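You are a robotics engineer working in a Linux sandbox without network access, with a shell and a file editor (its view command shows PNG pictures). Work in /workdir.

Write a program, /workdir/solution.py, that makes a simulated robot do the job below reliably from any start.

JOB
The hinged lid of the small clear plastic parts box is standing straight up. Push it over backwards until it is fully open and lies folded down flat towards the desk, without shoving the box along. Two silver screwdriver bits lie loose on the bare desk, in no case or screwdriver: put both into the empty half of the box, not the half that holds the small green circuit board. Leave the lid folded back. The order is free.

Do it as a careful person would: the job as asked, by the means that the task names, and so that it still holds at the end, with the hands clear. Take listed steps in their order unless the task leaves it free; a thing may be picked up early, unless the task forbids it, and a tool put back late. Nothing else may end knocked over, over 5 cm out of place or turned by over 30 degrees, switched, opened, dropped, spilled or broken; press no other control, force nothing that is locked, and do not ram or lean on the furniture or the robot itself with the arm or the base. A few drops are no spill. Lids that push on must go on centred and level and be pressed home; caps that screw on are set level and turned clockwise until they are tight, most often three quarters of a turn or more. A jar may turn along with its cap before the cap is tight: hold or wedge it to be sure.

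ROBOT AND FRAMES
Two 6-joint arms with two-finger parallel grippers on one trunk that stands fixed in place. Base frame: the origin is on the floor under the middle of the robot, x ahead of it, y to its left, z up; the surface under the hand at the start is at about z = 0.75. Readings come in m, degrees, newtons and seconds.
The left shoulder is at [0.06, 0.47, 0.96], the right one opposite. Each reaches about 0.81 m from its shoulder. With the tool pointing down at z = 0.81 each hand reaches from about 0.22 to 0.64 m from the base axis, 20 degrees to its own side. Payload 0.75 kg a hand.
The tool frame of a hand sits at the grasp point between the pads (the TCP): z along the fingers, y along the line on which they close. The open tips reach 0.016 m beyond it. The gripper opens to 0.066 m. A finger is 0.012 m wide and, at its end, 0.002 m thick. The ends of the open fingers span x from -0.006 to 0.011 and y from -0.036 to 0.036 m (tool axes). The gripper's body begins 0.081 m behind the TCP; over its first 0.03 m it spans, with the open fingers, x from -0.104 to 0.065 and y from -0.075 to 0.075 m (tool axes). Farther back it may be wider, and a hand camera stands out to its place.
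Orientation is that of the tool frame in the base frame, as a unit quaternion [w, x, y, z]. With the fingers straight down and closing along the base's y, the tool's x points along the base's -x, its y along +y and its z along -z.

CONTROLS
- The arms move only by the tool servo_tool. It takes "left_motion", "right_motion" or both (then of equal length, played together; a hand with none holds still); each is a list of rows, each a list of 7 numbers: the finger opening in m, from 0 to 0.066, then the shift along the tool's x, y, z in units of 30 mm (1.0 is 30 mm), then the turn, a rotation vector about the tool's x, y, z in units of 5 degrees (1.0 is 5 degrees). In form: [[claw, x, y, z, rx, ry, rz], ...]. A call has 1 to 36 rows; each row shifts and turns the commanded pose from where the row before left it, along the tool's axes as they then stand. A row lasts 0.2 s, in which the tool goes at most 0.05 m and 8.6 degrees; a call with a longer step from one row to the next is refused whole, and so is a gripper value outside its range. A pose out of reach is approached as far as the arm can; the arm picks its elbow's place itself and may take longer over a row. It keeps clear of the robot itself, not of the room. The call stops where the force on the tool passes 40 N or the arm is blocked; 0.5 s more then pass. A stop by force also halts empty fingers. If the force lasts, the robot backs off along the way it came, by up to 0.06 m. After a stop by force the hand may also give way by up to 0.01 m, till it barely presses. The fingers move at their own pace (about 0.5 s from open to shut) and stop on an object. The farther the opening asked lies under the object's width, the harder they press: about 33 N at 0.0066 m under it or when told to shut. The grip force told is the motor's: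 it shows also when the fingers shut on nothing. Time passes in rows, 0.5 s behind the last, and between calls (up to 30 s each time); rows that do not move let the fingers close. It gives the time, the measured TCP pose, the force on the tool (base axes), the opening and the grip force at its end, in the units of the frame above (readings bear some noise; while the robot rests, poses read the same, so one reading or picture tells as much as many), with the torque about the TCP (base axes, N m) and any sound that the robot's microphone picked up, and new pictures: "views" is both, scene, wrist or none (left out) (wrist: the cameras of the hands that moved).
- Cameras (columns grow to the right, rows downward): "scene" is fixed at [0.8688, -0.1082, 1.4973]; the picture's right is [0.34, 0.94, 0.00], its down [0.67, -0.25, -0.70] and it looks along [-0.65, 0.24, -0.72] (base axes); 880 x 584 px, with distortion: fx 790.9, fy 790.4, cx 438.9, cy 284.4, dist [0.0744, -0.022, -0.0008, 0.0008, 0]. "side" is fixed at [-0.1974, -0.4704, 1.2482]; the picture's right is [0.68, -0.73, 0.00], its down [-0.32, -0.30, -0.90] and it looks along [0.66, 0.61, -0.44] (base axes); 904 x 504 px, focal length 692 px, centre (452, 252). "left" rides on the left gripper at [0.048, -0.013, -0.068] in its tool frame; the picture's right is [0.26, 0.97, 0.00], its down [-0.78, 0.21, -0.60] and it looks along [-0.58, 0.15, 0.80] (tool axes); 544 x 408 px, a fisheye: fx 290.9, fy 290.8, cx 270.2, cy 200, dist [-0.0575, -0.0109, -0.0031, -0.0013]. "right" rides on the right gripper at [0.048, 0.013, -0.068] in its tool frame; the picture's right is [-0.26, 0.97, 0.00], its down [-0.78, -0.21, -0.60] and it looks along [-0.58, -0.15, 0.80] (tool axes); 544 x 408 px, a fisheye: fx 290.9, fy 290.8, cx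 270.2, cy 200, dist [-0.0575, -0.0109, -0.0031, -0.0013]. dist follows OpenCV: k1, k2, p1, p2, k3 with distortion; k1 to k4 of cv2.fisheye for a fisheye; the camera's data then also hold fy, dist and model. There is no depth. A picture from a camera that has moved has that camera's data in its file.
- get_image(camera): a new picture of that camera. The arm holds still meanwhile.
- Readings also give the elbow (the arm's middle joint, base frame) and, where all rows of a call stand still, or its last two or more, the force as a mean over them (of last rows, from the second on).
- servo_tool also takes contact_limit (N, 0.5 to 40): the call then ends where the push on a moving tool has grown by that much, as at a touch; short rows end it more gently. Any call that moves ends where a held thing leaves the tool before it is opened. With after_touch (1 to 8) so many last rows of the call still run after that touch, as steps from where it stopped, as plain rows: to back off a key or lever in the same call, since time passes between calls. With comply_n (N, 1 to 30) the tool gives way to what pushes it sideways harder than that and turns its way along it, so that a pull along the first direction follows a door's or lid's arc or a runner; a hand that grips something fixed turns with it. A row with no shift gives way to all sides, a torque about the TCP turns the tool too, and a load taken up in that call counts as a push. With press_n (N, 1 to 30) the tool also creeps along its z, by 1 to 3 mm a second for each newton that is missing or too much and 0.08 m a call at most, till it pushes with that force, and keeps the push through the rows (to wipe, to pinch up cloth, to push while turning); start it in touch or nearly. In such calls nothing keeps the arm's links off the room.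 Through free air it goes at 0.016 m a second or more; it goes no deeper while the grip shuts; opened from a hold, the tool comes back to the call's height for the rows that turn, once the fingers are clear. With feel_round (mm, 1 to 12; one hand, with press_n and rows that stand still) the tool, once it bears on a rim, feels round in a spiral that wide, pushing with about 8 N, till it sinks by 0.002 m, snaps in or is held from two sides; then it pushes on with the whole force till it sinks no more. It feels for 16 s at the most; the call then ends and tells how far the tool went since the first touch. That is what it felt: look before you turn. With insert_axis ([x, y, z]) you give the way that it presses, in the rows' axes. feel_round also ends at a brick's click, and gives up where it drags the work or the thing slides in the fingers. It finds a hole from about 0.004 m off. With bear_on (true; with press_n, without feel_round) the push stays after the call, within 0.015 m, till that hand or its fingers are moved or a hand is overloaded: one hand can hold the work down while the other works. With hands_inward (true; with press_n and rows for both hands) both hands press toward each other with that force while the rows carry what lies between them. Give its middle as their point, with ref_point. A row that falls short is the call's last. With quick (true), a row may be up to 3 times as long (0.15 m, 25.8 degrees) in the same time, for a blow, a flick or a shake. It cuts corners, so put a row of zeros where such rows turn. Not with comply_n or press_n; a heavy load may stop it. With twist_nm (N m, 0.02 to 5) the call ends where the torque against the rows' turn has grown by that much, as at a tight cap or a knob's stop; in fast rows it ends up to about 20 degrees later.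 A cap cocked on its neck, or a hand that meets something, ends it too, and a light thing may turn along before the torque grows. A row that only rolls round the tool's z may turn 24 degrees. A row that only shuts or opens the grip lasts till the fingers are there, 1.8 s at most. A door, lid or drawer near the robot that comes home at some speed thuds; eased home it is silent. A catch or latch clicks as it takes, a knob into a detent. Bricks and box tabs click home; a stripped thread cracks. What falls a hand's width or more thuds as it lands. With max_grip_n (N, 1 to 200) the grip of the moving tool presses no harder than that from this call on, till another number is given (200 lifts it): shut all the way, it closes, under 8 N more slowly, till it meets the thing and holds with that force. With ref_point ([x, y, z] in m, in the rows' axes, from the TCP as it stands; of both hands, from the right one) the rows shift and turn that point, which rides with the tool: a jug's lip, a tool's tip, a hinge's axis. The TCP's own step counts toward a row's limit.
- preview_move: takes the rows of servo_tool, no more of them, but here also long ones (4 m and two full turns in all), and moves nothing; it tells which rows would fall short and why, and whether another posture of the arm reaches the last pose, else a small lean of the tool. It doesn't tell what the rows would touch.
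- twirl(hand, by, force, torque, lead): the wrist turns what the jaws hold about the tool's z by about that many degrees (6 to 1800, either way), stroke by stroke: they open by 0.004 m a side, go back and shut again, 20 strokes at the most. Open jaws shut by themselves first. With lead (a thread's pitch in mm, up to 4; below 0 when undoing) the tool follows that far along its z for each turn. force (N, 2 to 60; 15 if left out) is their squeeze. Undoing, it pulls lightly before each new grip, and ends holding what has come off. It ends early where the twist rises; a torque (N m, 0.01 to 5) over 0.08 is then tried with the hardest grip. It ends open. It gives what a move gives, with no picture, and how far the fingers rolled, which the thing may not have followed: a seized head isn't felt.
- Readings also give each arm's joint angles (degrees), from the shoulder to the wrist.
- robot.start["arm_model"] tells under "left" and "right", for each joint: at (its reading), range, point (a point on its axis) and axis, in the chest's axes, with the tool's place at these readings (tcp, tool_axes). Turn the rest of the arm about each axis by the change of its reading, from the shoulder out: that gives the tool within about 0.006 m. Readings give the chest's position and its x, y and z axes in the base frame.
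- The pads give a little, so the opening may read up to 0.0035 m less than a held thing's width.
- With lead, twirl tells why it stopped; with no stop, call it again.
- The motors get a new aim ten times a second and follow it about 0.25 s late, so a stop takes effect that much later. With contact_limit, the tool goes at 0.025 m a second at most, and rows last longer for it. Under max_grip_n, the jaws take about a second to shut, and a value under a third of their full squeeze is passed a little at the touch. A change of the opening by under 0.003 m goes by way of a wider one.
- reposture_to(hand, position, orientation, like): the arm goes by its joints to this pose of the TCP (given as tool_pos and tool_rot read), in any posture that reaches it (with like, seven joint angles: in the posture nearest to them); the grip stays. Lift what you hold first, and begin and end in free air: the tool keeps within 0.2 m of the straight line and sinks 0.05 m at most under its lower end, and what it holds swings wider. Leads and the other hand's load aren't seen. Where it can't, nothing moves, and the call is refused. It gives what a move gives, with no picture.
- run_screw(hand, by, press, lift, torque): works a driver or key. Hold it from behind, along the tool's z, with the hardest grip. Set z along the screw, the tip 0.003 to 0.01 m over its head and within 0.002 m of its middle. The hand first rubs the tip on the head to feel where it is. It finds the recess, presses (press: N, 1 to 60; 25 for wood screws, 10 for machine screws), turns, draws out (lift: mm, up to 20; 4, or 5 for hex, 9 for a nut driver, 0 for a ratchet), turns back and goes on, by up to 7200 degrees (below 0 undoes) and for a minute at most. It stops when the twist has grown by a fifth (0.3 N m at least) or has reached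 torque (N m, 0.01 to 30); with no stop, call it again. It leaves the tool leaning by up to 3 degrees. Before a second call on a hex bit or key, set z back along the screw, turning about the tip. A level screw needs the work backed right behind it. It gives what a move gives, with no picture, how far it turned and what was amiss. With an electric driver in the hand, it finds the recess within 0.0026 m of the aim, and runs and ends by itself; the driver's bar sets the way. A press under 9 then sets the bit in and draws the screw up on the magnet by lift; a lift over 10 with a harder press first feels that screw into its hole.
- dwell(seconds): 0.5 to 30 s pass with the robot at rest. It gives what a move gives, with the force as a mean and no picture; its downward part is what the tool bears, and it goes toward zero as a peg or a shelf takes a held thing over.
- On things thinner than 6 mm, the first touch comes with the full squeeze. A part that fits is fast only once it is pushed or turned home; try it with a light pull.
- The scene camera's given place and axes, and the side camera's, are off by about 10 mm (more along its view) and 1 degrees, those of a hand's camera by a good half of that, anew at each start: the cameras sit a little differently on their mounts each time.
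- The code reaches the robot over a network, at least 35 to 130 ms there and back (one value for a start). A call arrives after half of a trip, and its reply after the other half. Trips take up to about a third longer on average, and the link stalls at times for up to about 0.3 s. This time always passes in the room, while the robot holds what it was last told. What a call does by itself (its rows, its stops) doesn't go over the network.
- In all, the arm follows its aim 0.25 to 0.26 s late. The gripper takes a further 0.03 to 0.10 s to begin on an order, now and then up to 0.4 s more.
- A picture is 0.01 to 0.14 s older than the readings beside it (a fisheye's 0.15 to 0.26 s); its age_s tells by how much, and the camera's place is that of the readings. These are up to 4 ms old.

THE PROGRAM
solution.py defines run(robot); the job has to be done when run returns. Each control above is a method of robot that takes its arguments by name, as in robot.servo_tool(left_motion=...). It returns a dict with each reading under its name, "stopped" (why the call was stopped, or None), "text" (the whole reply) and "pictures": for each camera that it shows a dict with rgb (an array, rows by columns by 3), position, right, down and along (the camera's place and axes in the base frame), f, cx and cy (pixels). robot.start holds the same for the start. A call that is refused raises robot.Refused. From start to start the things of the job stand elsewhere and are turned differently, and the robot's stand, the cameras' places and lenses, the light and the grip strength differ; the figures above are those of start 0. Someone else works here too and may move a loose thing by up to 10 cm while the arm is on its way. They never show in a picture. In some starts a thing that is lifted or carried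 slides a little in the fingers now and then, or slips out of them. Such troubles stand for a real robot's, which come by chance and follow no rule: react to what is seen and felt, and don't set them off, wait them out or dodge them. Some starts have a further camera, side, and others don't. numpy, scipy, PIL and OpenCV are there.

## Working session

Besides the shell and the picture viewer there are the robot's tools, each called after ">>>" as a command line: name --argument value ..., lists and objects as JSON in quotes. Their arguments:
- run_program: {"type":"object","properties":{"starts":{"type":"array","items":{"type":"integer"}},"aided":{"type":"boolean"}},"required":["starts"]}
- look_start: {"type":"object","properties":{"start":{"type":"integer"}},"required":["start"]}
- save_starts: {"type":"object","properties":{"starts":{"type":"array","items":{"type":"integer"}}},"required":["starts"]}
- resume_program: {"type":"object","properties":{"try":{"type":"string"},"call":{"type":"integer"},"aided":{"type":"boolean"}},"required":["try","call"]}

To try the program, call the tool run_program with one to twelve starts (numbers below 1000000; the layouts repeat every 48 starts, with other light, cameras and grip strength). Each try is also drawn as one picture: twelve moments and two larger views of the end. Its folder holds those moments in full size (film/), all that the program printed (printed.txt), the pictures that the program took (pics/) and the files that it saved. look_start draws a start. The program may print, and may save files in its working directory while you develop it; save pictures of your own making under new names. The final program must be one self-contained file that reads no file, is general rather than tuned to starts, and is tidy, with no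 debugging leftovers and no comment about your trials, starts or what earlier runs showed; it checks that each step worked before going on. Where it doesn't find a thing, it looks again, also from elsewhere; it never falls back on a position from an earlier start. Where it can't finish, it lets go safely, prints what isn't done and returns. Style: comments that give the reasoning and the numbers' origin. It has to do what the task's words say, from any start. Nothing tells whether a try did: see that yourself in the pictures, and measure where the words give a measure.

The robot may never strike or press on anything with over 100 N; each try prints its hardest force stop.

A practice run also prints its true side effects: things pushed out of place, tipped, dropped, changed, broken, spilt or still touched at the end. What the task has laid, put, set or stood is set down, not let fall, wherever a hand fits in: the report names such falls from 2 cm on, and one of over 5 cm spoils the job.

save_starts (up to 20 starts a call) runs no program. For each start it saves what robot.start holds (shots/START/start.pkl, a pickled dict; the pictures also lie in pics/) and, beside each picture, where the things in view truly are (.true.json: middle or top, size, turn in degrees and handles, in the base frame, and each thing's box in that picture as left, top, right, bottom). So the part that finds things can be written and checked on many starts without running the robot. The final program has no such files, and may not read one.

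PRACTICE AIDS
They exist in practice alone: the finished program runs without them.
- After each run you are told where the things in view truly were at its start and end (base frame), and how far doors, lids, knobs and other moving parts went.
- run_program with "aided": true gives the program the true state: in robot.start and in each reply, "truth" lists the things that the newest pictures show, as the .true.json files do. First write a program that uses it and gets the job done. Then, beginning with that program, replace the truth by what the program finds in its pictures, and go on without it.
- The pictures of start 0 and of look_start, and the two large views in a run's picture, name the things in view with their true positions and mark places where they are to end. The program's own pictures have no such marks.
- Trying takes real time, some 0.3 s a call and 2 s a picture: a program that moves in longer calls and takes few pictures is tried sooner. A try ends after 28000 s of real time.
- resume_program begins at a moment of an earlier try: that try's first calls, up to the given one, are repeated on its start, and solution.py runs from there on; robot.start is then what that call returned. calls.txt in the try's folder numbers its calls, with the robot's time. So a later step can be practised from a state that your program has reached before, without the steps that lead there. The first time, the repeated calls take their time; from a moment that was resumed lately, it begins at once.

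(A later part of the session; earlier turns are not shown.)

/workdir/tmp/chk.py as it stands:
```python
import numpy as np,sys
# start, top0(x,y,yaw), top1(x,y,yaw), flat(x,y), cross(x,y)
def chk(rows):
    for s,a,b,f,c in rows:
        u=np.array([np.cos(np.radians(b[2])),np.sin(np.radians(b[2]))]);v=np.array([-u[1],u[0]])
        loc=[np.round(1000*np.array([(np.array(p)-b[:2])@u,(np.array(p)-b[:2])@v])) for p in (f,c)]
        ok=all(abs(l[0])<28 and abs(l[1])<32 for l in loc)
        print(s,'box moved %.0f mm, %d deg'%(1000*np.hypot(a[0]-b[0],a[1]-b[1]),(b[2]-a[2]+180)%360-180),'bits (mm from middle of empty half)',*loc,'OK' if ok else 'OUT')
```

```bash
cd /workdir/tmp && python -c "
from chk import chk
chk([(607543,(.334,-.099,-7),(.333,-.099,-8),(.326,-.104),(.347,-.102)),
(474730,(.329,-.119,-159),(.325,-.122,-159),(.342,-.134),(.327,-.136)),
(38691,(.469,-.011,85),(.469,-.011,85),(.452,0.0),(.468,-.011)),
(572895,(.416,.002,2),(.418,.002,2),(.416,-.011),(.43,.019)),
(657389,(.507,-.112,0),(.509,-.112,0),(.505,-.114),(.517,-.117)),
(265825,(.362,-.108,-178),(.366,-.109,-177),(.368,-.119),(.358,-.13)),
(233985,(.521,-.025,-5),(.517,-.025,-5),(.528,-.019),(.538,-.007)),
(419753,(.393,.037,-2),(.397,.037,-2),(.406,.031),(.395,.037)),
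(107276,(.388,-.048,-162),(.39,-.048,-162),(.383,-.058),(.393,-.061)),
(526774,(.379,-.054,-103),(.379,-.054,-102),(.376,-.047),(.375,-.062)),
(478768,(.394,-.025,-178),(.395,-.024,-178),(.383,-.039),(.403,-.03)),
(953415,(.467,-.021,105),(.465,-.023,105),(.452,-.015),(.461,-.036))])
"
```

```text
607543 box moved 1 mm, -1 deg bits (mm from middle of empty half) [-6. -6.] [14. -1.] OK
474730 box moved 5 mm, 0 deg bits (mm from middle of empty half) [-12.  17.] [ 3. 14.] OK
38691 box moved 0 mm, 0 deg bits (mm from middle of empty half) [ 9. 18.] [-0.  1.] OK
572895 box moved 2 mm, 0 deg bits (mm from middle of empty half) [ -2. -13.] [13. 17.] OK
657389 box moved 2 mm, 0 deg bits (mm from middle of empty half) [-4. -2.] [ 8. -5.] OK
265825 box moved 4 mm, 1 deg bits (mm from middle of empty half) [-1. 10.] [ 9. 21.] OK
233985 box moved 4 mm, 0 deg bits (mm from middle of empty half) [10.  7.] [19. 20.] OK
419753 box moved 4 mm, 0 deg bits (mm from middle of empty half) [ 9. -6.] [-2. -0.] OK
107276 box moved 2 mm, 0 deg bits (mm from middle of empty half) [10.  7.] [ 1. 13.] OK
526774 box moved 0 mm, 1 deg bits (mm from middle of empty half) [-6. -4.] [ 9. -2.] OK
478768 box moved 1 mm, 0 deg bits (mm from middle of empty half) [13. 15.] [-8.  6.] OK
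953415 box moved 3 mm, 0 deg bits (mm from middle of empty half) [11. 10.] [-12.   7.] OK
```

View /workdir/runs/030_start265825/film.png

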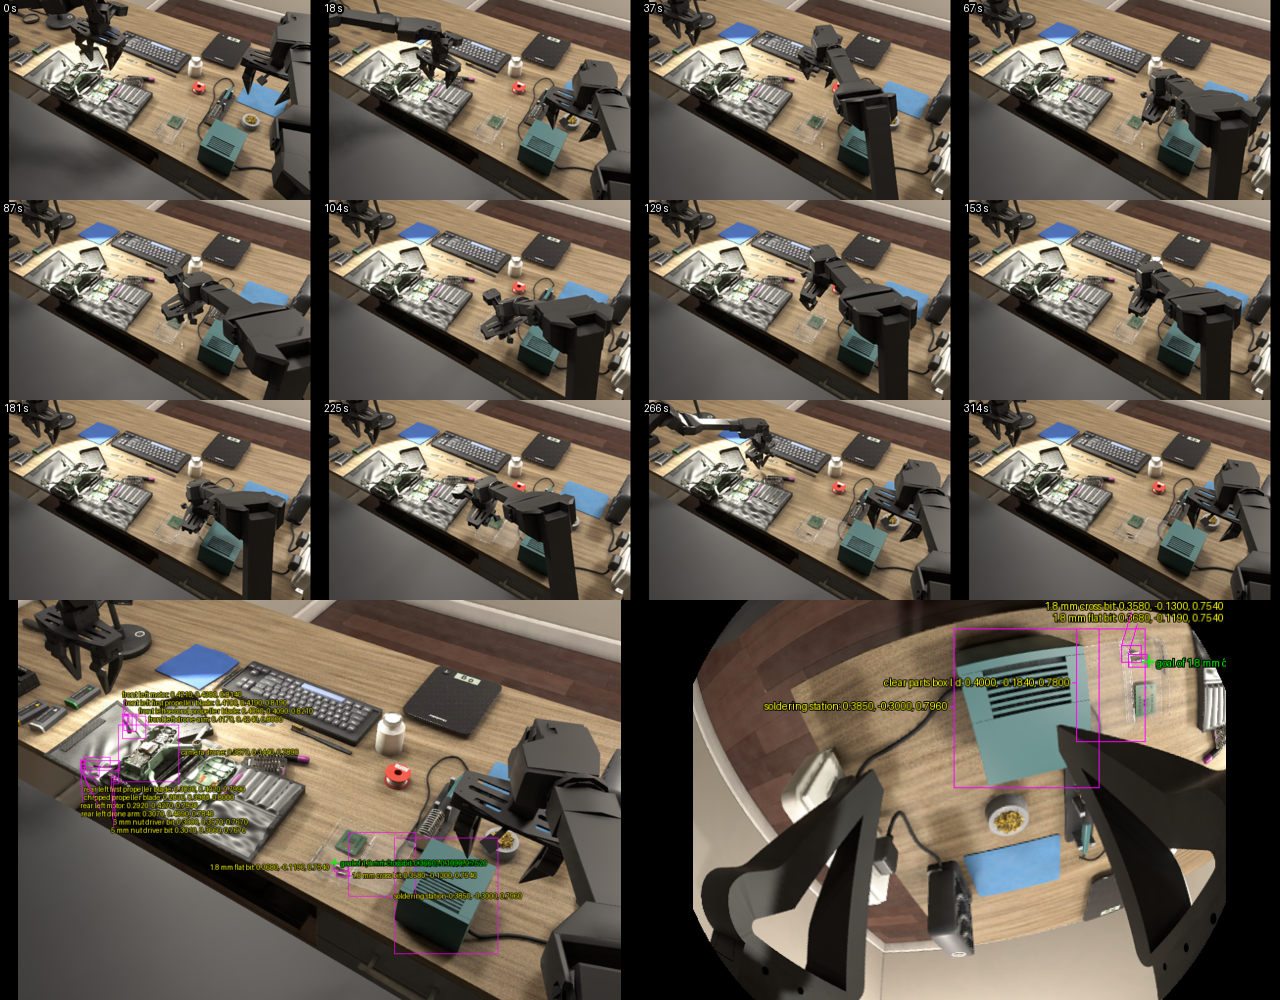

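>>> run_program --starts '[926699,10114,942201,536296,108650,492320,563755,486213,760990,501493,295412,761709]'

```text
start 926699: the program ran to its end; ended at 357 s after 257 calls; force stops 0; side effects: none; picture: runs/031_start926699/film.png
truly, at the start (base frame, m): clear parts box lid middle [0.401, -0.084, 0.811], turned to 94.8 degrees (shut 0.0, open 170.0); 1.8 mm flat bit middle [0.399, -0.177, 0.752], turned -60.0 degrees; clear parts box top [0.431, -0.043, 0.752], turned 108.0 degrees; 1.8 mm cross bit middle [0.606, 0.254, 0.752], turned 174.0 degrees; rear right second propeller blade middle [0.363, 0.214, 0.8], turned to -0.0 degrees (shut 0.0, open 360.0); tool roll pocket flap middle [0.427, 0.091, 0.758], turned to -0.0 degrees (shut 150.0, open 0.0); rear right first propeller blade middle [0.389, 0.248, 0.8], turned to 0.0 degrees (shut 0.0, open 360.0); rear right motor middle [0.362, 0.247, 0.794], turned to 0.0 degrees (shut 0.0, open 360.0); pry tool middle [0.461, 0.162, 0.771], turned -90.0 degrees; battery door middle [0.391, 0.207, 0.76], turned to -0.0 degrees (shut 75.0, open 0.0); front right second propeller blade middle [0.496, 0.232, 0.821], turned to -0.0 degrees (shut 0.0, open 360.0); rear right drone arm middle [0.373, 0.269, 0.785], turned to 0.0 degrees (shut 0.0, open 100.0); drone top cover middle [0.461, 0.213, 0.766], turned 97.0 degrees; front right motor middle [0.488, 0.262, 0.815], turned to 0.0 degrees (shut 0.0, open 360.0); small bit case middle [0.508, 0.12, 0.757], turned -61.0 degrees; steel case opener middle [0.41, 0.251, 0.754], turned -90.0 degrees
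truly, at the end (base frame, m): clear parts box lid middle [0.368, -0.096, 0.78], turned to 170.0 degrees (shut 0.0, open 170.0); 1.8 mm flat bit middle [0.417, -0.036, 0.754], turned -70.0 degrees; clear parts box top [0.431, -0.044, 0.752], turned 108.0 degrees; 1.8 mm cross bit middle [0.433, -0.05, 0.754], turned 112.0 degrees; chipped propeller blade middle [0.333, 0.398, 0.8], turned to -0.0 degrees (shut 0.0, open 360.0); rear left first propeller blade middle [0.353, 0.402, 0.799], turned to 0.0 degrees (shut 0.0, open 360.0); rear left motor middle [0.342, 0.427, 0.793], turned to 0.0 degrees (shut 0.0, open 360.0); rear left drone arm middle [0.357, 0.409, 0.784], turned to 0.0 degrees (shut 0.0, open 100.0); front left second propeller blade middle [0.459, 0.409, 0.821], turned to 0.0 degrees (shut 0.0, open 360.0); front left first propeller blade middle [0.46, 0.419, 0.819], turned to 0.0 degrees (shut 0.0, open 360.0); 6 mm nut driver bit middle [0.35, 0.357, 0.767], turned -89.0 degrees; 5 mm nut driver bit middle [0.351, 0.366, 0.767], turned -89.0 degrees; 5.5 mm nut driver bit middle [0.351, 0.348, 0.767], turned -89.0 degrees; 4.8 mm nut driver bit middle [0.352, 0.375, 0.767], turned -89.0 degrees; 4.5 mm nut driver bit middle [0.35, 0.34, 0.767], turned -89.0 degrees; screw of the rear right first propeller blade middle [0.362, 0.248, 0.801], turned -90.0 degrees
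truly, parts that move: clear parts box lid turns from 0 (shut) to 170 (open) degrees: 94.8 at the start, 59.1 to 170 on the way, 170 at the end; rear right second propeller blade turns from 0 (shut) to 360 (open) degrees: -0 at the start, -0 to -0 on the way, -0 at the end; tool roll pocket flap turns from 150 (shut) to 0 (open) degrees: -0 at the start, -0 to -0 on the way, -0 at the end; rear right first propeller blade turns from 0 (shut) to 360 (open) degrees: 0 at the start, 0 to 0 on the way, 0 at the end; rear right motor turns from 0 (shut) to 360 (open) degrees: 0 at the start, 0 to 0 on the way, 0 at the end; battery door turns from 75 (shut) to 0 (open) degrees: -0 at the start, -0 to -0 on the way, -0 at the end; front right second propeller blade turns from 0 (shut) to 360 (open) degrees: -0 at the start, -0 to -0 on the way, -0 at the end; rear right drone arm turns from 0 (shut) to 100 (open) degrees: 0 at the start, 0 to 0 on the way, 0 at the end
Setback: the right arm stopped: stopped in row 2 (right hand): the held thing left the tool; the commanded pose is now the measured one.
Setback: the hand doesn't fit over the bit.
Not done: of the two bits, 1 went into the box and 2 show there.

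start 10114: the program ran to its end; ended at 244 s after 156 calls; force stops 0; side effects: none; picture: runs/031_start10114/film.png
truly, at the start (base frame, m): clear parts box lid middle [0.437, 0.002, 0.811], turned to 94.8 degrees (shut 0.0, open 170.0); 1.8 mm flat bit middle [0.399, -0.177, 0.752], turned -60.0 degrees; clear parts box top [0.475, -0.032, 0.752], turned 13.0 degrees; 1.8 mm cross bit middle [0.606, 0.254, 0.752], turned 174.0 degrees; rear right second propeller blade middle [0.363, 0.214, 0.8], turned to -0.0 degrees (shut 0.0, open 360.0); rear right first propeller blade middle [0.389, 0.248, 0.8], turned to 0.0 degrees (shut 0.0, open 360.0); rear right motor middle [0.362, 0.247, 0.794], turned to 0.0 degrees (shut 0.0, open 360.0); rear right drone arm middle [0.373, 0.269, 0.785], turned to 0.0 degrees (shut 0.0, open 100.0); front right second propeller blade middle [0.496, 0.232, 0.821], turned to -0.0 degrees (shut 0.0, open 360.0); front right motor middle [0.488, 0.262, 0.815], turned to 0.0 degrees (shut 0.0, open 360.0); battery door middle [0.391, 0.207, 0.76], turned to -0.0 degrees (shut 75.0, open 0.0); front right drone arm middle [0.482, 0.276, 0.801], turned to 0.0 degrees (shut 0.0, open 100.0); front right first propeller blade middle [0.513, 0.27, 0.821], turned to -0.0 degrees (shut 0.0, open 360.0); pry tool middle [0.461, 0.162, 0.771], turned -90.0 degrees; drone top cover middle [0.461, 0.213, 0.766], turned 97.0 degrees; 3.2 mm nut driver bit middle [0.348, 0.313, 0.767], turned -89.0 degrees
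truly, at the end (base frame, m): clear parts box lid middle [0.43, 0.035, 0.78], turned to 170.0 degrees (shut 0.0, open 170.0); 1.8 mm flat bit middle [0.486, -0.039, 0.754], turned -167.0 degrees; clear parts box top [0.477, -0.032, 0.752], turned 14.0 degrees; 1.8 mm cross bit middle [0.49, -0.036, 0.754], turned 13.0 degrees; chipped propeller blade middle [0.333, 0.398, 0.8], turned to -0.0 degrees (shut 0.0, open 360.0); rear left first propeller blade middle [0.353, 0.402, 0.799], turned to 0.0 degrees (shut 0.0, open 360.0); rear left motor middle [0.342, 0.427, 0.793], turned to 0.0 degrees (shut 0.0, open 360.0); rear left drone arm middle [0.357, 0.409, 0.784], turned to 0.0 degrees (shut 0.0, open 100.0); front left second propeller blade middle [0.459, 0.409, 0.821], turned to 0.0 degrees (shut 0.0, open 360.0); 6 mm nut driver bit middle [0.35, 0.357, 0.767], turned -89.0 degrees; 5.5 mm nut driver bit middle [0.351, 0.348, 0.767], turned -89.0 degrees; 5 mm nut driver bit middle [0.351, 0.366, 0.767], turned -89.0 degrees; 4.8 mm nut driver bit middle [0.352, 0.375, 0.767], turned -89.0 degrees; front left first propeller blade middle [0.46, 0.419, 0.819], turned to 0.0 degrees (shut 0.0, open 360.0); screw of the rear right first propeller blade middle [0.362, 0.248, 0.801], turned -90.0 degrees; 4.5 mm nut driver bit middle [0.35, 0.34, 0.767], turned -89.0 degrees
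truly, parts that move: clear parts box lid turns from 0 (shut) to 170 (open) degrees: 94.8 at the start, 94.8 to 170 on the way, 170 at the end; rear right second propeller blade turns from 0 (shut) to 360 (open) degrees: -0 at the start, -0 to -0 on the way, -0 at the end; rear right first propeller blade turns from 0 (shut) to 360 (open) degrees: 0 at the start, 0 to 0 on the way, 0 at the end; rear right motor turns from 0 (shut) to 360 (open) degrees: 0 at the start, 0 to 0 on the way, 0 at the end; rear right drone arm turns from 0 (shut) to 100 (open) degrees: 0 at the start, 0 to 0 on the way, 0 at the end; front right second propeller blade turns from 0 (shut) to 360 (open) degrees: -0 at the start, -0 to -0 on the way, -0 at the end; front right motor turns from 0 (shut) to 360 (open) degrees: 0 at the start, 0 to 0 on the way, 0 at the end; battery door turns from 75 (shut) to 0 (open) degrees: -0 at the start, -0 to -0 on the way, -0 at the end
Setback: the left arm stopped: stopped in row 33 (left hand): the held thing left the tool; the commanded pose is now the measured one.
Setback: the hand doesn't fit over the bit.
Not done: of the two bits, 1 went into the box and 2 show there.

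start 942201: the program ran to its end; ended at 302 s after 214 calls; force stops 0; side effects: none; picture: runs/031_start942201/film.png
truly, at the start (base frame, m): clear parts box lid middle [0.331, -0.079, 0.811], turned to 94.8 degrees (shut 0.0, open 170.0); 1.8 mm flat bit middle [0.299, -0.127, 0.752], turned -60.0 degrees; clear parts box top [0.312, -0.031, 0.752], turned 166.0 degrees; 1.8 mm cross bit middle [0.506, 0.304, 0.752], turned 174.0 degrees; tool roll pocket flap middle [0.327, 0.141, 0.758], turned to -0.0 degrees (shut 150.0, open 0.0); pry tool middle [0.361, 0.212, 0.771], turned -90.0 degrees; small bit case middle [0.408, 0.17, 0.757], turned -61.0 degrees; 3.2 mm hex bit middle [0.443, 0.154, 0.765], turned -61.0 degrees; soldering station middle [0.335, -0.25, 0.796], turned 90.0 degrees; front right second propeller blade middle [0.396, 0.282, 0.821], turned to -0.0 degrees (shut 0.0, open 360.0); 3.9 mm flat bit middle [0.452, 0.159, 0.765], turned -61.0 degrees; 4 mm cross bit middle [0.455, 0.153, 0.765], turned -61.0 degrees; clear parts box middle [0.341, -0.039, 0.761], turned 166.0 degrees; 3.7 mm flat bit middle [0.449, 0.164, 0.765], turned -61.0 degrees; 3.2 mm star bit middle [0.445, 0.17, 0.765], turned -61.0 degrees; 3.1 mm star bit middle [0.442, 0.176, 0.765], turned -61.0 degrees
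truly, at the end (base frame, m): clear parts box lid middle [0.327, -0.116, 0.78], turned to 170.0 degrees (shut 0.0, open 170.0); 1.8 mm flat bit middle [0.323, -0.049, 0.754], turned 168.0 degrees; clear parts box top [0.316, -0.035, 0.752], turned 166.0 degrees; 1.8 mm cross bit middle [0.307, -0.039, 0.754], turned 167.0 degrees; soldering station plug middle [0.372, -0.46, 0.835], turned 180.0 degrees; front right motor middle [0.388, 0.312, 0.815], turned to 0.0 degrees (shut 0.0, open 360.0); front right first propeller blade middle [0.413, 0.32, 0.821], turned to -0.0 degrees (shut 0.0, open 360.0); front right second propeller blade middle [0.396, 0.282, 0.821], turned to -0.0 degrees (shut 0.0, open 360.0); front left second propeller blade middle [0.359, 0.459, 0.821], turned to 0.0 degrees (shut 0.0, open 360.0); front right drone arm middle [0.382, 0.326, 0.801], turned to 0.0 degrees (shut 0.0, open 100.0); rear right first propeller blade middle [0.289, 0.298, 0.8], turned to 0.0 degrees (shut 0.0, open 360.0); front left first propeller blade middle [0.36, 0.469, 0.819], turned to 0.0 degrees (shut 0.0, open 360.0); camera drone middle [0.337, 0.394, 0.789], turned -87.0 degrees; drone camera middle [0.401, 0.404, 0.791], turned to 0.0 degrees (shut 0.0, open -85.0); rear right motor middle [0.262, 0.297, 0.794], turned to 0.0 degrees (shut 0.0, open 360.0); rear right drone arm middle [0.273, 0.319, 0.785], turned to 0.0 degrees (shut 0.0, open 100.0)
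truly, parts that move: clear parts box lid turns from 0 (shut) to 170 (open) degrees: 94.8 at the start, 64 to 170 on the way, 170 at the end; tool roll pocket flap turns from 150 (shut) to 0 (open) degrees: -0 at the start, -0 to -0 on the way, -0 at the end; front right second propeller blade turns from 0 (shut) to 360 (open) degrees: -0 at the start, -0 to -0 on the way, -0 at the end; soldering station power button slides from 0 (shut) to 2 (open) mm: -0 at the start, -0 to -0 on the way, -0 at the end; temperature dial turns from -60 (shut) to 60 (open) degrees: -0 at the start, -0 to -0 on the way, -0 at the end; rear right second propeller blade turns from 0 (shut) to 360 (open) degrees: -0 at the start, -0 to -0 on the way, -0 at the end; rear right first propeller blade turns from 0 (shut) to 360 (open) degrees: 0 at the start, 0 to 0 on the way, 0 at the end; rear right motor turns from 0 (shut) to 360 (open) degrees: 0 at the start, 0 to 0 on the way, 0 at the end
Done: the lid lies flat and both bits are in the box.

start 536296: the program ran to its end; ended at 298 s after 213 calls; force stops 0; side effects: none; picture: runs/031_start536296/film.png
truly, at the start (base frame, m): clear parts box lid middle [0.319, -0.076, 0.811], turned to 94.8 degrees (shut 0.0, open 170.0); 1.8 mm flat bit middle [0.299, -0.127, 0.752], turned -60.0 degrees; clear parts box top [0.309, -0.026, 0.752], turned 155.0 degrees; 1.8 mm cross bit middle [0.506, 0.304, 0.752], turned 174.0 degrees; soldering station middle [0.335, -0.25, 0.796], turned 90.0 degrees; temperature dial middle [0.403, -0.23, 0.775], turned to -0.0 degrees (shut -60.0, open 60.0); soldering station power button middle [0.395, -0.281, 0.783], slid to -0.0 (shut 0.0, open 0.002); soldering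 iron middle [0.528, -0.173, 0.787], turned -90.0 degrees; soldering iron stand middle [0.521, -0.172, 0.777], turned -90.0 degrees; spare motor board middle [0.364, -0.053, 0.755], turned -115.0 degrees; clear parts box middle [0.336, -0.038, 0.761], turned 155.0 degrees; tool roll pocket flap middle [0.327, 0.141, 0.758], turned to -0.0 degrees (shut 150.0, open 0.0); brass wool pot middle [0.512, -0.29, 0.767], turned -90.0 degrees; pry tool middle [0.361, 0.212, 0.771], turned -90.0 degrees; 3.2 mm hex bit middle [0.443, 0.154, 0.765], turned -61.0 degrees; small bit case middle [0.408, 0.17, 0.757], turned -61.0 degrees
truly, at the end (base frame, m): clear parts box lid middle [0.305, -0.107, 0.78], turned to 170.0 degrees (shut 0.0, open 170.0); 1.8 mm flat bit middle [0.307, -0.039, 0.754], turned -26.0 degrees; clear parts box top [0.31, -0.025, 0.752], turned 155.0 degrees; 1.8 mm cross bit middle [0.301, -0.013, 0.754], turned 155.0 degrees; soldering station plug middle [0.372, -0.46, 0.835], turned 180.0 degrees; front right motor middle [0.388, 0.312, 0.815], turned to 0.0 degrees (shut 0.0, open 360.0); front right first propeller blade middle [0.413, 0.32, 0.821], turned to -0.0 degrees (shut 0.0, open 360.0); front right second propeller blade middle [0.396, 0.282, 0.821], turned to -0.0 degrees (shut 0.0, open 360.0); front right drone arm middle [0.382, 0.326, 0.801], turned to 0.0 degrees (shut 0.0, open 100.0); front left second propeller blade middle [0.359, 0.459, 0.821], turned to 0.0 degrees (shut 0.0, open 360.0); rear right first propeller blade middle [0.289, 0.298, 0.8], turned to 0.0 degrees (shut 0.0, open 360.0); front left first propeller blade middle [0.36, 0.469, 0.819], turned to 0.0 degrees (shut 0.0, open 360.0); camera drone middle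 [0.337, 0.394, 0.789], turned -87.0 degrees; drone camera middle [0.401, 0.404, 0.791], turned to 0.0 degrees (shut 0.0, open -85.0); rear right motor middle [0.262, 0.297, 0.794], turned to 0.0 degrees (shut 0.0, open 360.0); rear right drone arm middle [0.273, 0.319, 0.785], turned to 0.0 degrees (shut 0.0, open 100.0)
truly, parts that move: clear parts box lid turns from 0 (shut) to 170 (open) degrees: 94.8 at the start, 60.2 to 170 on the way, 170 at the end; temperature dial turns from -60 (shut) to 60 (open) degrees: -0 at the start, -0 to -0 on the way, -0 at the end; soldering station power button slides from 0 (shut) to 2 (open) mm: -0 at the start, -0 to -0 on the way, -0 at the end; tool roll pocket flap turns from 150 (shut) to 0 (open) degrees: -0 at the start, -0 to -0 on the way, -0 at the end; front right second propeller blade turns from 0 (shut) to 360 (open) degrees: -0 at the start, -0 to -0 on the way, -0 at the end; rear right second propeller blade turns from 0 (shut) to 360 (open) degrees: -0 at the start, -0 to -0 on the way, -0 at the end; rear right motor turns from 0 (shut) to 360 (open) degrees: 0 at the start, 0 to 0 on the way, 0 at the end; rear right first propeller blade turns from 0 (shut) to 360 (open) degrees: 0 at the start, 0 to 0 on the way, 0 at the end
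Done: the lid lies flat and both bits are in the box.

start 108650: the program ran to its end; ended at 257 s after 188 calls; force stops 0; side effects: none; picture: runs/031_start108650/film.png
truly, at the start (base frame, m): clear parts box lid middle [0.436, -0.045, 0.811], turned to 94.8 degrees (shut 0.0, open 170.0); 1.8 mm flat bit middle [0.349, -0.177, 0.752], turned -60.0 degrees; clear parts box top [0.453, -0.093, 0.752], turned -16.0 degrees; 1.8 mm cross bit middle [0.556, 0.254, 0.752], turned 174.0 degrees; soldering station middle [0.385, -0.3, 0.796], turned 90.0 degrees; rear right second propeller blade middle [0.313, 0.214, 0.8], turned to -0.0 degrees (shut 0.0, open 360.0); temperature dial middle [0.453, -0.28, 0.775], turned to -0.0 degrees (shut -60.0, open 60.0); rear right first propeller blade middle [0.339, 0.248, 0.8], turned to 0.0 degrees (shut 0.0, open 360.0); soldering station power button middle [0.445, -0.331, 0.783], slid to -0.0 (shut 0.0, open 0.002); front right second propeller blade middle [0.446, 0.232, 0.821], turned to -0.0 degrees (shut 0.0, open 360.0); clear parts box middle [0.425, -0.085, 0.761], turned -16.0 degrees; rear right motor middle [0.312, 0.247, 0.794], turned to 0.0 degrees (shut 0.0, open 360.0); spare motor board middle [0.395, -0.075, 0.755], turned 74.0 degrees; front right motor middle [0.438, 0.262, 0.815], turned to 0.0 degrees (shut 0.0, open 360.0); rear right drone arm middle [0.323, 0.269, 0.785], turned to 0.0 degrees (shut 0.0, open 100.0); pry tool middle [0.411, 0.162, 0.771], turned -90.0 degrees
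truly, at the end (base frame, m): clear parts box lid middle [0.448, -0.011, 0.78], turned to 170.0 degrees (shut 0.0, open 170.0); 1.8 mm flat bit middle [0.46, -0.101, 0.754], turned -14.0 degrees; clear parts box top [0.454, -0.092, 0.752], turned -17.0 degrees; 1.8 mm cross bit middle [0.448, -0.09, 0.754], turned 168.0 degrees; front left second propeller blade middle [0.409, 0.409, 0.821], turned to 0.0 degrees (shut 0.0, open 360.0); rear left first propeller blade middle [0.303, 0.402, 0.799], turned to 0.0 degrees (shut 0.0, open 360.0); front left first propeller blade middle [0.41, 0.419, 0.819], turned to 0.0 degrees (shut 0.0, open 360.0); chipped propeller blade middle [0.283, 0.398, 0.8], turned to -0.0 degrees (shut 0.0, open 360.0); rear left motor middle [0.292, 0.427, 0.793], turned to 0.0 degrees (shut 0.0, open 360.0); soldering station middle [0.385, -0.3, 0.796], turned 90.0 degrees; rear left drone arm middle [0.307, 0.409, 0.784], turned to 0.0 degrees (shut 0.0, open 100.0); front left motor middle [0.421, 0.438, 0.814], turned to -0.0 degrees (shut 0.0, open 360.0); camera drone middle [0.387, 0.344, 0.789], turned -87.0 degrees; front left drone arm middle [0.417, 0.424, 0.8], turned to 0.0 degrees (shut 0.0, open 100.0); 6 mm nut driver bit middle [0.3, 0.357, 0.767], turned -89.0 degrees; 5 mm nut driver bit middle [0.301, 0.366, 0.767], turned -89.0 degrees
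truly, parts that move: clear parts box lid turns from 0 (shut) to 170 (open) degrees: 94.8 at the start, 94.8 to 170 on the way, 170 at the end; rear right second propeller blade turns from 0 (shut) to 360 (open) degrees: -0 at the start, -0 to -0 on the way, -0 at the end; temperature dial turns from -60 (shut) to 60 (open) degrees: -0 at the start, -0 to -0 on the way, -0 at the end; rear right first propeller blade turns from 0 (shut) to 360 (open) degrees: 0 at the start, 0 to 0 on the way, 0 at the end; soldering station power button slides from 0 (shut) to 2 (open) mm: -0 at the start, -0 to -0 on the way, -0 at the end; front right second propeller blade turns from 0 (shut) to 360 (open) degrees: -0 at the start, -0 to -0 on the way, -0 at the end; rear right motor turns from 0 (shut) to 360 (open) degrees: 0 at the start, 0 to 0 on the way, 0 at the end; front right motor turns from 0 (shut) to 360 (open) degrees: 0 at the start, 0 to 0 on the way, 0 at the end
Done: the lid lies flat and both bits are in the box.

start 492320: the program ran to its end; ended at 251 s after 174 calls; force stops 0; side effects: none; picture: runs/031_start492320/film.png
truly, at the start (base frame, m): clear parts box lid middle [0.4, -0.097, 0.811], turned to 94.8 degrees (shut 0.0, open 170.0); 1.8 mm flat bit middle [0.349, -0.227, 0.752], turned -60.0 degrees; clear parts box top [0.451, -0.094, 0.752], turned 58.0 degrees; 1.8 mm cross bit middle [0.556, 0.204, 0.752], turned 174.0 degrees; rear right second propeller blade middle [0.313, 0.164, 0.8], turned to -0.0 degrees (shut 0.0, open 360.0); soldering station middle [0.385, -0.35, 0.796], turned 90.0 degrees; rear right first propeller blade middle [0.339, 0.198, 0.8], turned to 0.0 degrees (shut 0.0, open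 360.0); rear right motor middle [0.312, 0.197, 0.794], turned to 0.0 degrees (shut 0.0, open 360.0); temperature dial middle [0.453, -0.33, 0.775], turned to -0.0 degrees (shut -60.0, open 60.0); soldering station power button middle [0.444, -0.381, 0.783], slid to -0.0 (shut 0.0, open 0.002); front right second propeller blade middle [0.446, 0.182, 0.821], turned to -0.0 degrees (shut 0.0, open 360.0); rear right drone arm middle [0.323, 0.219, 0.785], turned to 0.0 degrees (shut 0.0, open 100.0); battery door middle [0.341, 0.157, 0.76], turned to -0.0 degrees (shut 75.0, open 0.0); tool roll pocket flap middle [0.377, 0.041, 0.758], turned to -0.0 degrees (shut 150.0, open 0.0); pry tool middle [0.411, 0.112, 0.771], turned -90.0 degrees; front right motor middle [0.438, 0.212, 0.815], turned to 0.0 degrees (shut 0.0, open 360.0)
truly, at the end (base frame, m): clear parts box lid middle [0.368, -0.084, 0.78], turned to 170.0 degrees (shut 0.0, open 170.0); 1.8 mm flat bit middle [0.457, -0.088, 0.754], turned -124.0 degrees; clear parts box top [0.448, -0.101, 0.752], turned 56.0 degrees; 1.8 mm cross bit middle [0.444, -0.098, 0.754], turned 55.0 degrees; front left second propeller blade middle [0.409, 0.359, 0.821], turned to 0.0 degrees (shut 0.0, open 360.0); front left first propeller blade middle [0.41, 0.369, 0.819], turned to 0.0 degrees (shut 0.0, open 360.0); rear left first propeller blade middle [0.303, 0.352, 0.799], turned to 0.0 degrees (shut 0.0, open 360.0); chipped propeller blade middle [0.283, 0.348, 0.8], turned to -0.0 degrees (shut 0.0, open 360.0); front left motor middle [0.421, 0.388, 0.814], turned to -0.0 degrees (shut 0.0, open 360.0); soldering station middle [0.385, -0.35, 0.796], turned 90.0 degrees; rear left motor middle [0.292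, 0.377, 0.793], turned to 0.0 degrees (shut 0.0, open 360.0); rear left drone arm middle [0.307, 0.359, 0.784], turned to 0.0 degrees (shut 0.0, open 100.0); front left drone arm middle [0.417, 0.374, 0.8], turned to 0.0 degrees (shut 0.0, open 100.0); camera drone middle [0.387, 0.294, 0.789], turned -87.0 degrees; 4.8 mm nut driver bit middle [0.302, 0.325, 0.767], turned -89.0 degrees; 5 mm nut driver bit middle [0.301, 0.316, 0.767], turned -89.0 degrees
truly, parts that move: clear parts box lid turns from 0 (shut) to 170 (open) degrees: 94.8 at the start, 94.8 to 170 on the way, 170 at the end; rear right second propeller blade turns from 0 (shut) to 360 (open) degrees: -0 at the start, -0 to -0 on the way, -0 at the end; rear right first propeller blade turns from 0 (shut) to 360 (open) degrees: 0 at the start, 0 to 0 on the way, 0 at the end; rear right motor turns from 0 (shut) to 360 (open) degrees: 0 at the start, 0 to 0 on the way, 0 at the end; temperature dial turns from -60 (shut) to 60 (open) degrees: -0 at the start, -0 to -0 on the way, -0 at the end; soldering station power button slides from 0 (shut) to 2 (open) mm: -0 at the start, -0 to -0 on the way, -0 at the end; front right second propeller blade turns from 0 (shut) to 360 (open) degrees: -0 at the start, -0 to -0 on the way, -0 at the end; rear right drone arm turns from 0 (shut) to 100 (open) degrees: 0 at the start, 0 to 0 on the way, 0 at the end
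Done: the lid lies flat and both bits are in the box.

start 563755: the program ran to its end; ended at 335 s after 235 calls; force stops 0; side effects: none; picture: runs/031_start563755/film.png
truly, at the start (base frame, m): clear parts box lid middle [0.332, -0.099, 0.811], turned to 95.0 degrees (shut 0.0, open 170.0); 1.8 mm flat bit middle [0.349, -0.177, 0.752], turned -60.0 degrees; clear parts box top [0.315, -0.051, 0.752], turned 164.0 degrees; 1.8 mm cross bit middle [0.556, 0.254, 0.752], turned 174.0 degrees; rear right second propeller blade middle [0.313, 0.214, 0.8], turned to -0.0 degrees (shut 0.0, open 360.0); soldering station middle [0.385, -0.3, 0.796], turned 90.0 degrees; front right second propeller blade middle [0.446, 0.232, 0.821], turned to -0.0 degrees (shut 0.0, open 360.0); tool roll pocket flap middle [0.377, 0.091, 0.758], turned to -0.0 degrees (shut 150.0, open 0.0); screw of the rear right second propeller blade middle [0.316, 0.24, 0.801], turned -90.0 degrees; pry tool middle [0.411, 0.162, 0.771], turned -90.0 degrees; rear right first propeller blade middle [0.339, 0.248, 0.8], turned to 0.0 degrees (shut 0.0, open 360.0); rear right motor middle [0.312, 0.247, 0.794], turned to 0.0 degrees (shut 0.0, open 360.0); front right motor middle [0.438, 0.262, 0.815], turned to 0.0 degrees (shut 0.0, open 360.0); battery door middle [0.341, 0.207, 0.76], turned to -0.0 degrees (shut 75.0, open 0.0); small bit case middle [0.458, 0.12, 0.757], turned -61.0 degrees; temperature dial middle [0.453, -0.28, 0.775], turned to -0.0 degrees (shut -60.0, open 60.0)
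truly, at the end (base frame, m): clear parts box lid middle [0.325, -0.132, 0.78], turned to 170.0 degrees (shut 0.0, open 170.0); 1.8 mm flat bit middle [0.32, -0.064, 0.754], turned -13.0 degrees; clear parts box top [0.317, -0.051, 0.752], turned 164.0 degrees; 1.8 mm cross bit middle [0.308, -0.047, 0.754], turned 164.0 degrees; front left second propeller blade middle [0.409, 0.409, 0.821], turned to 0.0 degrees (shut 0.0, open 360.0); rear left first propeller blade middle [0.303, 0.402, 0.799], turned to 0.0 degrees (shut 0.0, open 360.0); chipped propeller blade middle [0.283, 0.398, 0.8], turned to -0.0 degrees (shut 0.0, open 360.0); front left first propeller blade middle [0.41, 0.419, 0.819], turned to 0.0 degrees (shut 0.0, open 360.0); rear left motor middle [0.292, 0.427, 0.793], turned to 0.0 degrees (shut 0.0, open 360.0); camera drone middle [0.387, 0.344, 0.789], turned -87.0 degrees; soldering station middle [0.385, -0.3, 0.796], turned 90.0 degrees; rear left drone arm middle [0.307, 0.409, 0.784], turned to 0.0 degrees (shut 0.0, open 100.0); front left motor middle [0.421, 0.438, 0.814], turned to -0.0 degrees (shut 0.0, open 360.0); front left drone arm middle [0.417, 0.424, 0.8], turned to 0.0 degrees (shut 0.0, open 100.0); 6 mm nut driver bit middle [0.3, 0.357, 0.767], turned -89.0 degrees; 5.5 mm nut driver bit middle [0.301, 0.348, 0.767], turned -89.0 degrees
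truly, parts that move: clear parts box lid turns from 0 (shut) to 170 (open) degrees: 95 at the start, 65.2 to 170 on the way, 170 at the end; rear right second propeller blade turns from 0 (shut) to 360 (open) degrees: -0 at the start, -0 to -0 on the way, -0 at the end; front right second propeller blade turns from 0 (shut) to 360 (open) degrees: -0 at the start, -0 to -0 on the way, -0 at the end; tool roll pocket flap turns from 150 (shut) to 0 (open) degrees: -0 at the start, -0 to -0 on the way, -0 at the end; rear right first propeller blade turns from 0 (shut) to 360 (open) degrees: 0 at the start, 0 to 0 on the way, 0 at the end; rear right motor turns from 0 (shut) to 360 (open) degrees: 0 at the start, 0 to 0 on the way, 0 at the end; front right motor turns from 0 (shut) to 360 (open) degrees: 0 at the start, 0 to 0 on the way, 0 at the end; battery door turns from 75 (shut) to 0 (open) degrees: -0 at the start, -0 to -0 on the way, -0 at the end
Done: the lid lies flat and both bits are in the box.

start 486213: the program ran to its end; ended at 207 s after 144 calls; force stops 0; side effects: none; picture: runs/031_start486213/film.png
truly, at the start (base frame, m): clear parts box lid middle [0.411, -0.022, 0.811], turned to 94.8 degrees (shut 0.0, open 170.0); 1.8 mm flat bit middle [0.349, -0.127, 0.752], turned -60.0 degrees; clear parts box top [0.364, -0.001, 0.752], turned -150.0 degrees; 1.8 mm cross bit middle [0.556, 0.304, 0.752], turned 174.0 degrees; front right second propeller blade middle [0.446, 0.282, 0.821], turned to -0.0 degrees (shut 0.0, open 360.0); soldering station middle [0.385, -0.25, 0.796], turned 90.0 degrees; rear right second propeller blade middle [0.313, 0.264, 0.8], turned to -0.0 degrees (shut 0.0, open 360.0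); rear right first propeller blade middle [0.339, 0.298, 0.8], turned to 0.0 degrees (shut 0.0, open 360.0); front right motor middle [0.438, 0.312, 0.815], turned to 0.0 degrees (shut 0.0, open 360.0); front right first propeller blade middle [0.463, 0.32, 0.821], turned to -0.0 degrees (shut 0.0, open 360.0); rear right motor middle [0.312, 0.297, 0.794], turned to 0.0 degrees (shut 0.0, open 360.0); pry tool middle [0.411, 0.212, 0.771], turned -90.0 degrees; front right drone arm middle [0.432, 0.326, 0.801], turned to 0.0 degrees (shut 0.0, open 100.0); rear right drone arm middle [0.323, 0.319, 0.785], turned to 0.0 degrees (shut 0.0, open 100.0); battery door middle [0.341, 0.257, 0.76], turned to -0.0 degrees (shut 75.0, open 0.0); drone top cover middle [0.41, 0.263, 0.766], turned 97.0 degrees
truly, at the end (base frame, m): clear parts box lid middle [0.427, -0.053, 0.78], turned to 170.0 degrees (shut 0.0, open 170.0); 1.8 mm flat bit middle [0.367, -0.009, 0.754], turned 31.0 degrees; clear parts box top [0.364, -0.001, 0.752], turned -151.0 degrees; 1.8 mm cross bit middle [0.38, -0.005, 0.754], turned 34.0 degrees; rear right first propeller blade middle [0.339, 0.298, 0.8], turned to 0.0 degrees (shut 0.0, open 360.0); soldering station plug middle [0.422, -0.46, 0.835], turned -180.0 degrees; rear right motor middle [0.312, 0.297, 0.794], turned to 0.0 degrees (shut 0.0, open 360.0); front left second propeller blade middle [0.409, 0.46, 0.821], turned to 0.0 degrees (shut 0.0, open 360.0); rear right drone arm middle [0.323, 0.319, 0.785], turned to 0.0 degrees (shut 0.0, open 100.0); rear left first propeller blade middle [0.302, 0.452, 0.799], turned to 0.0 degrees (shut 0.0, open 360.0); camera drone middle [0.387, 0.395, 0.789], turned -87.0 degrees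; chipped propeller blade middle [0.283, 0.448, 0.8], turned to -0.0 degrees (shut 0.0, open 360.0); front right motor middle [0.438, 0.312, 0.815], turned to 0.0 degrees (shut 0.0, open 360.0); rear right second propeller blade middle [0.313, 0.264, 0.8], turned to -0.0 degrees (shut 0.0, open 360.0); front left first propeller blade middle [0.41, 0.469, 0.819], turned to 0.0 degrees (shut 0.0, open 360.0); front right drone arm middle [0.432, 0.326, 0.801], turned to 0.0 degrees (shut 0.0, open 100.0)
truly, parts that move: clear parts box lid turns from 0 (shut) to 170 (open) degrees: 94.8 at the start, 94.8 to 170 on the way, 170 at the end; front right second propeller blade turns from 0 (shut) to 360 (open) degrees: -0 at the start, -0 to -0 on the way, -0 at the end; rear right second propeller blade turns from 0 (shut) to 360 (open) degrees: -0 at the start, -0 to -0 on the way, -0 at the end; rear right first propeller blade turns from 0 (shut) to 360 (open) degrees: 0 at the start, 0 to 0 on the way, 0 at the end; front right motor turns from 0 (shut) to 360 (open) degrees: 0 at the start, 0 to 0 on the way, 0 at the end; front right first propeller blade turns from 0 (shut) to 360 (open) degrees: -0 at the start, -0 to -0 on the way, -0 at the end; rear right motor turns from 0 (shut) to 360 (open) degrees: 0 at the start, 0 to 0 on the way, 0 at the end; front right drone arm turns from 0 (shut) to 100 (open) degrees: 0 at the start, 0 to 0 on the way, 0 at the end
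Done: the lid lies flat and both bits are in the box.

start 760990: the program ran to its end; ended at 203 s after 136 calls; force stops 0; side effects: none; picture: runs/031_start760990/film.png
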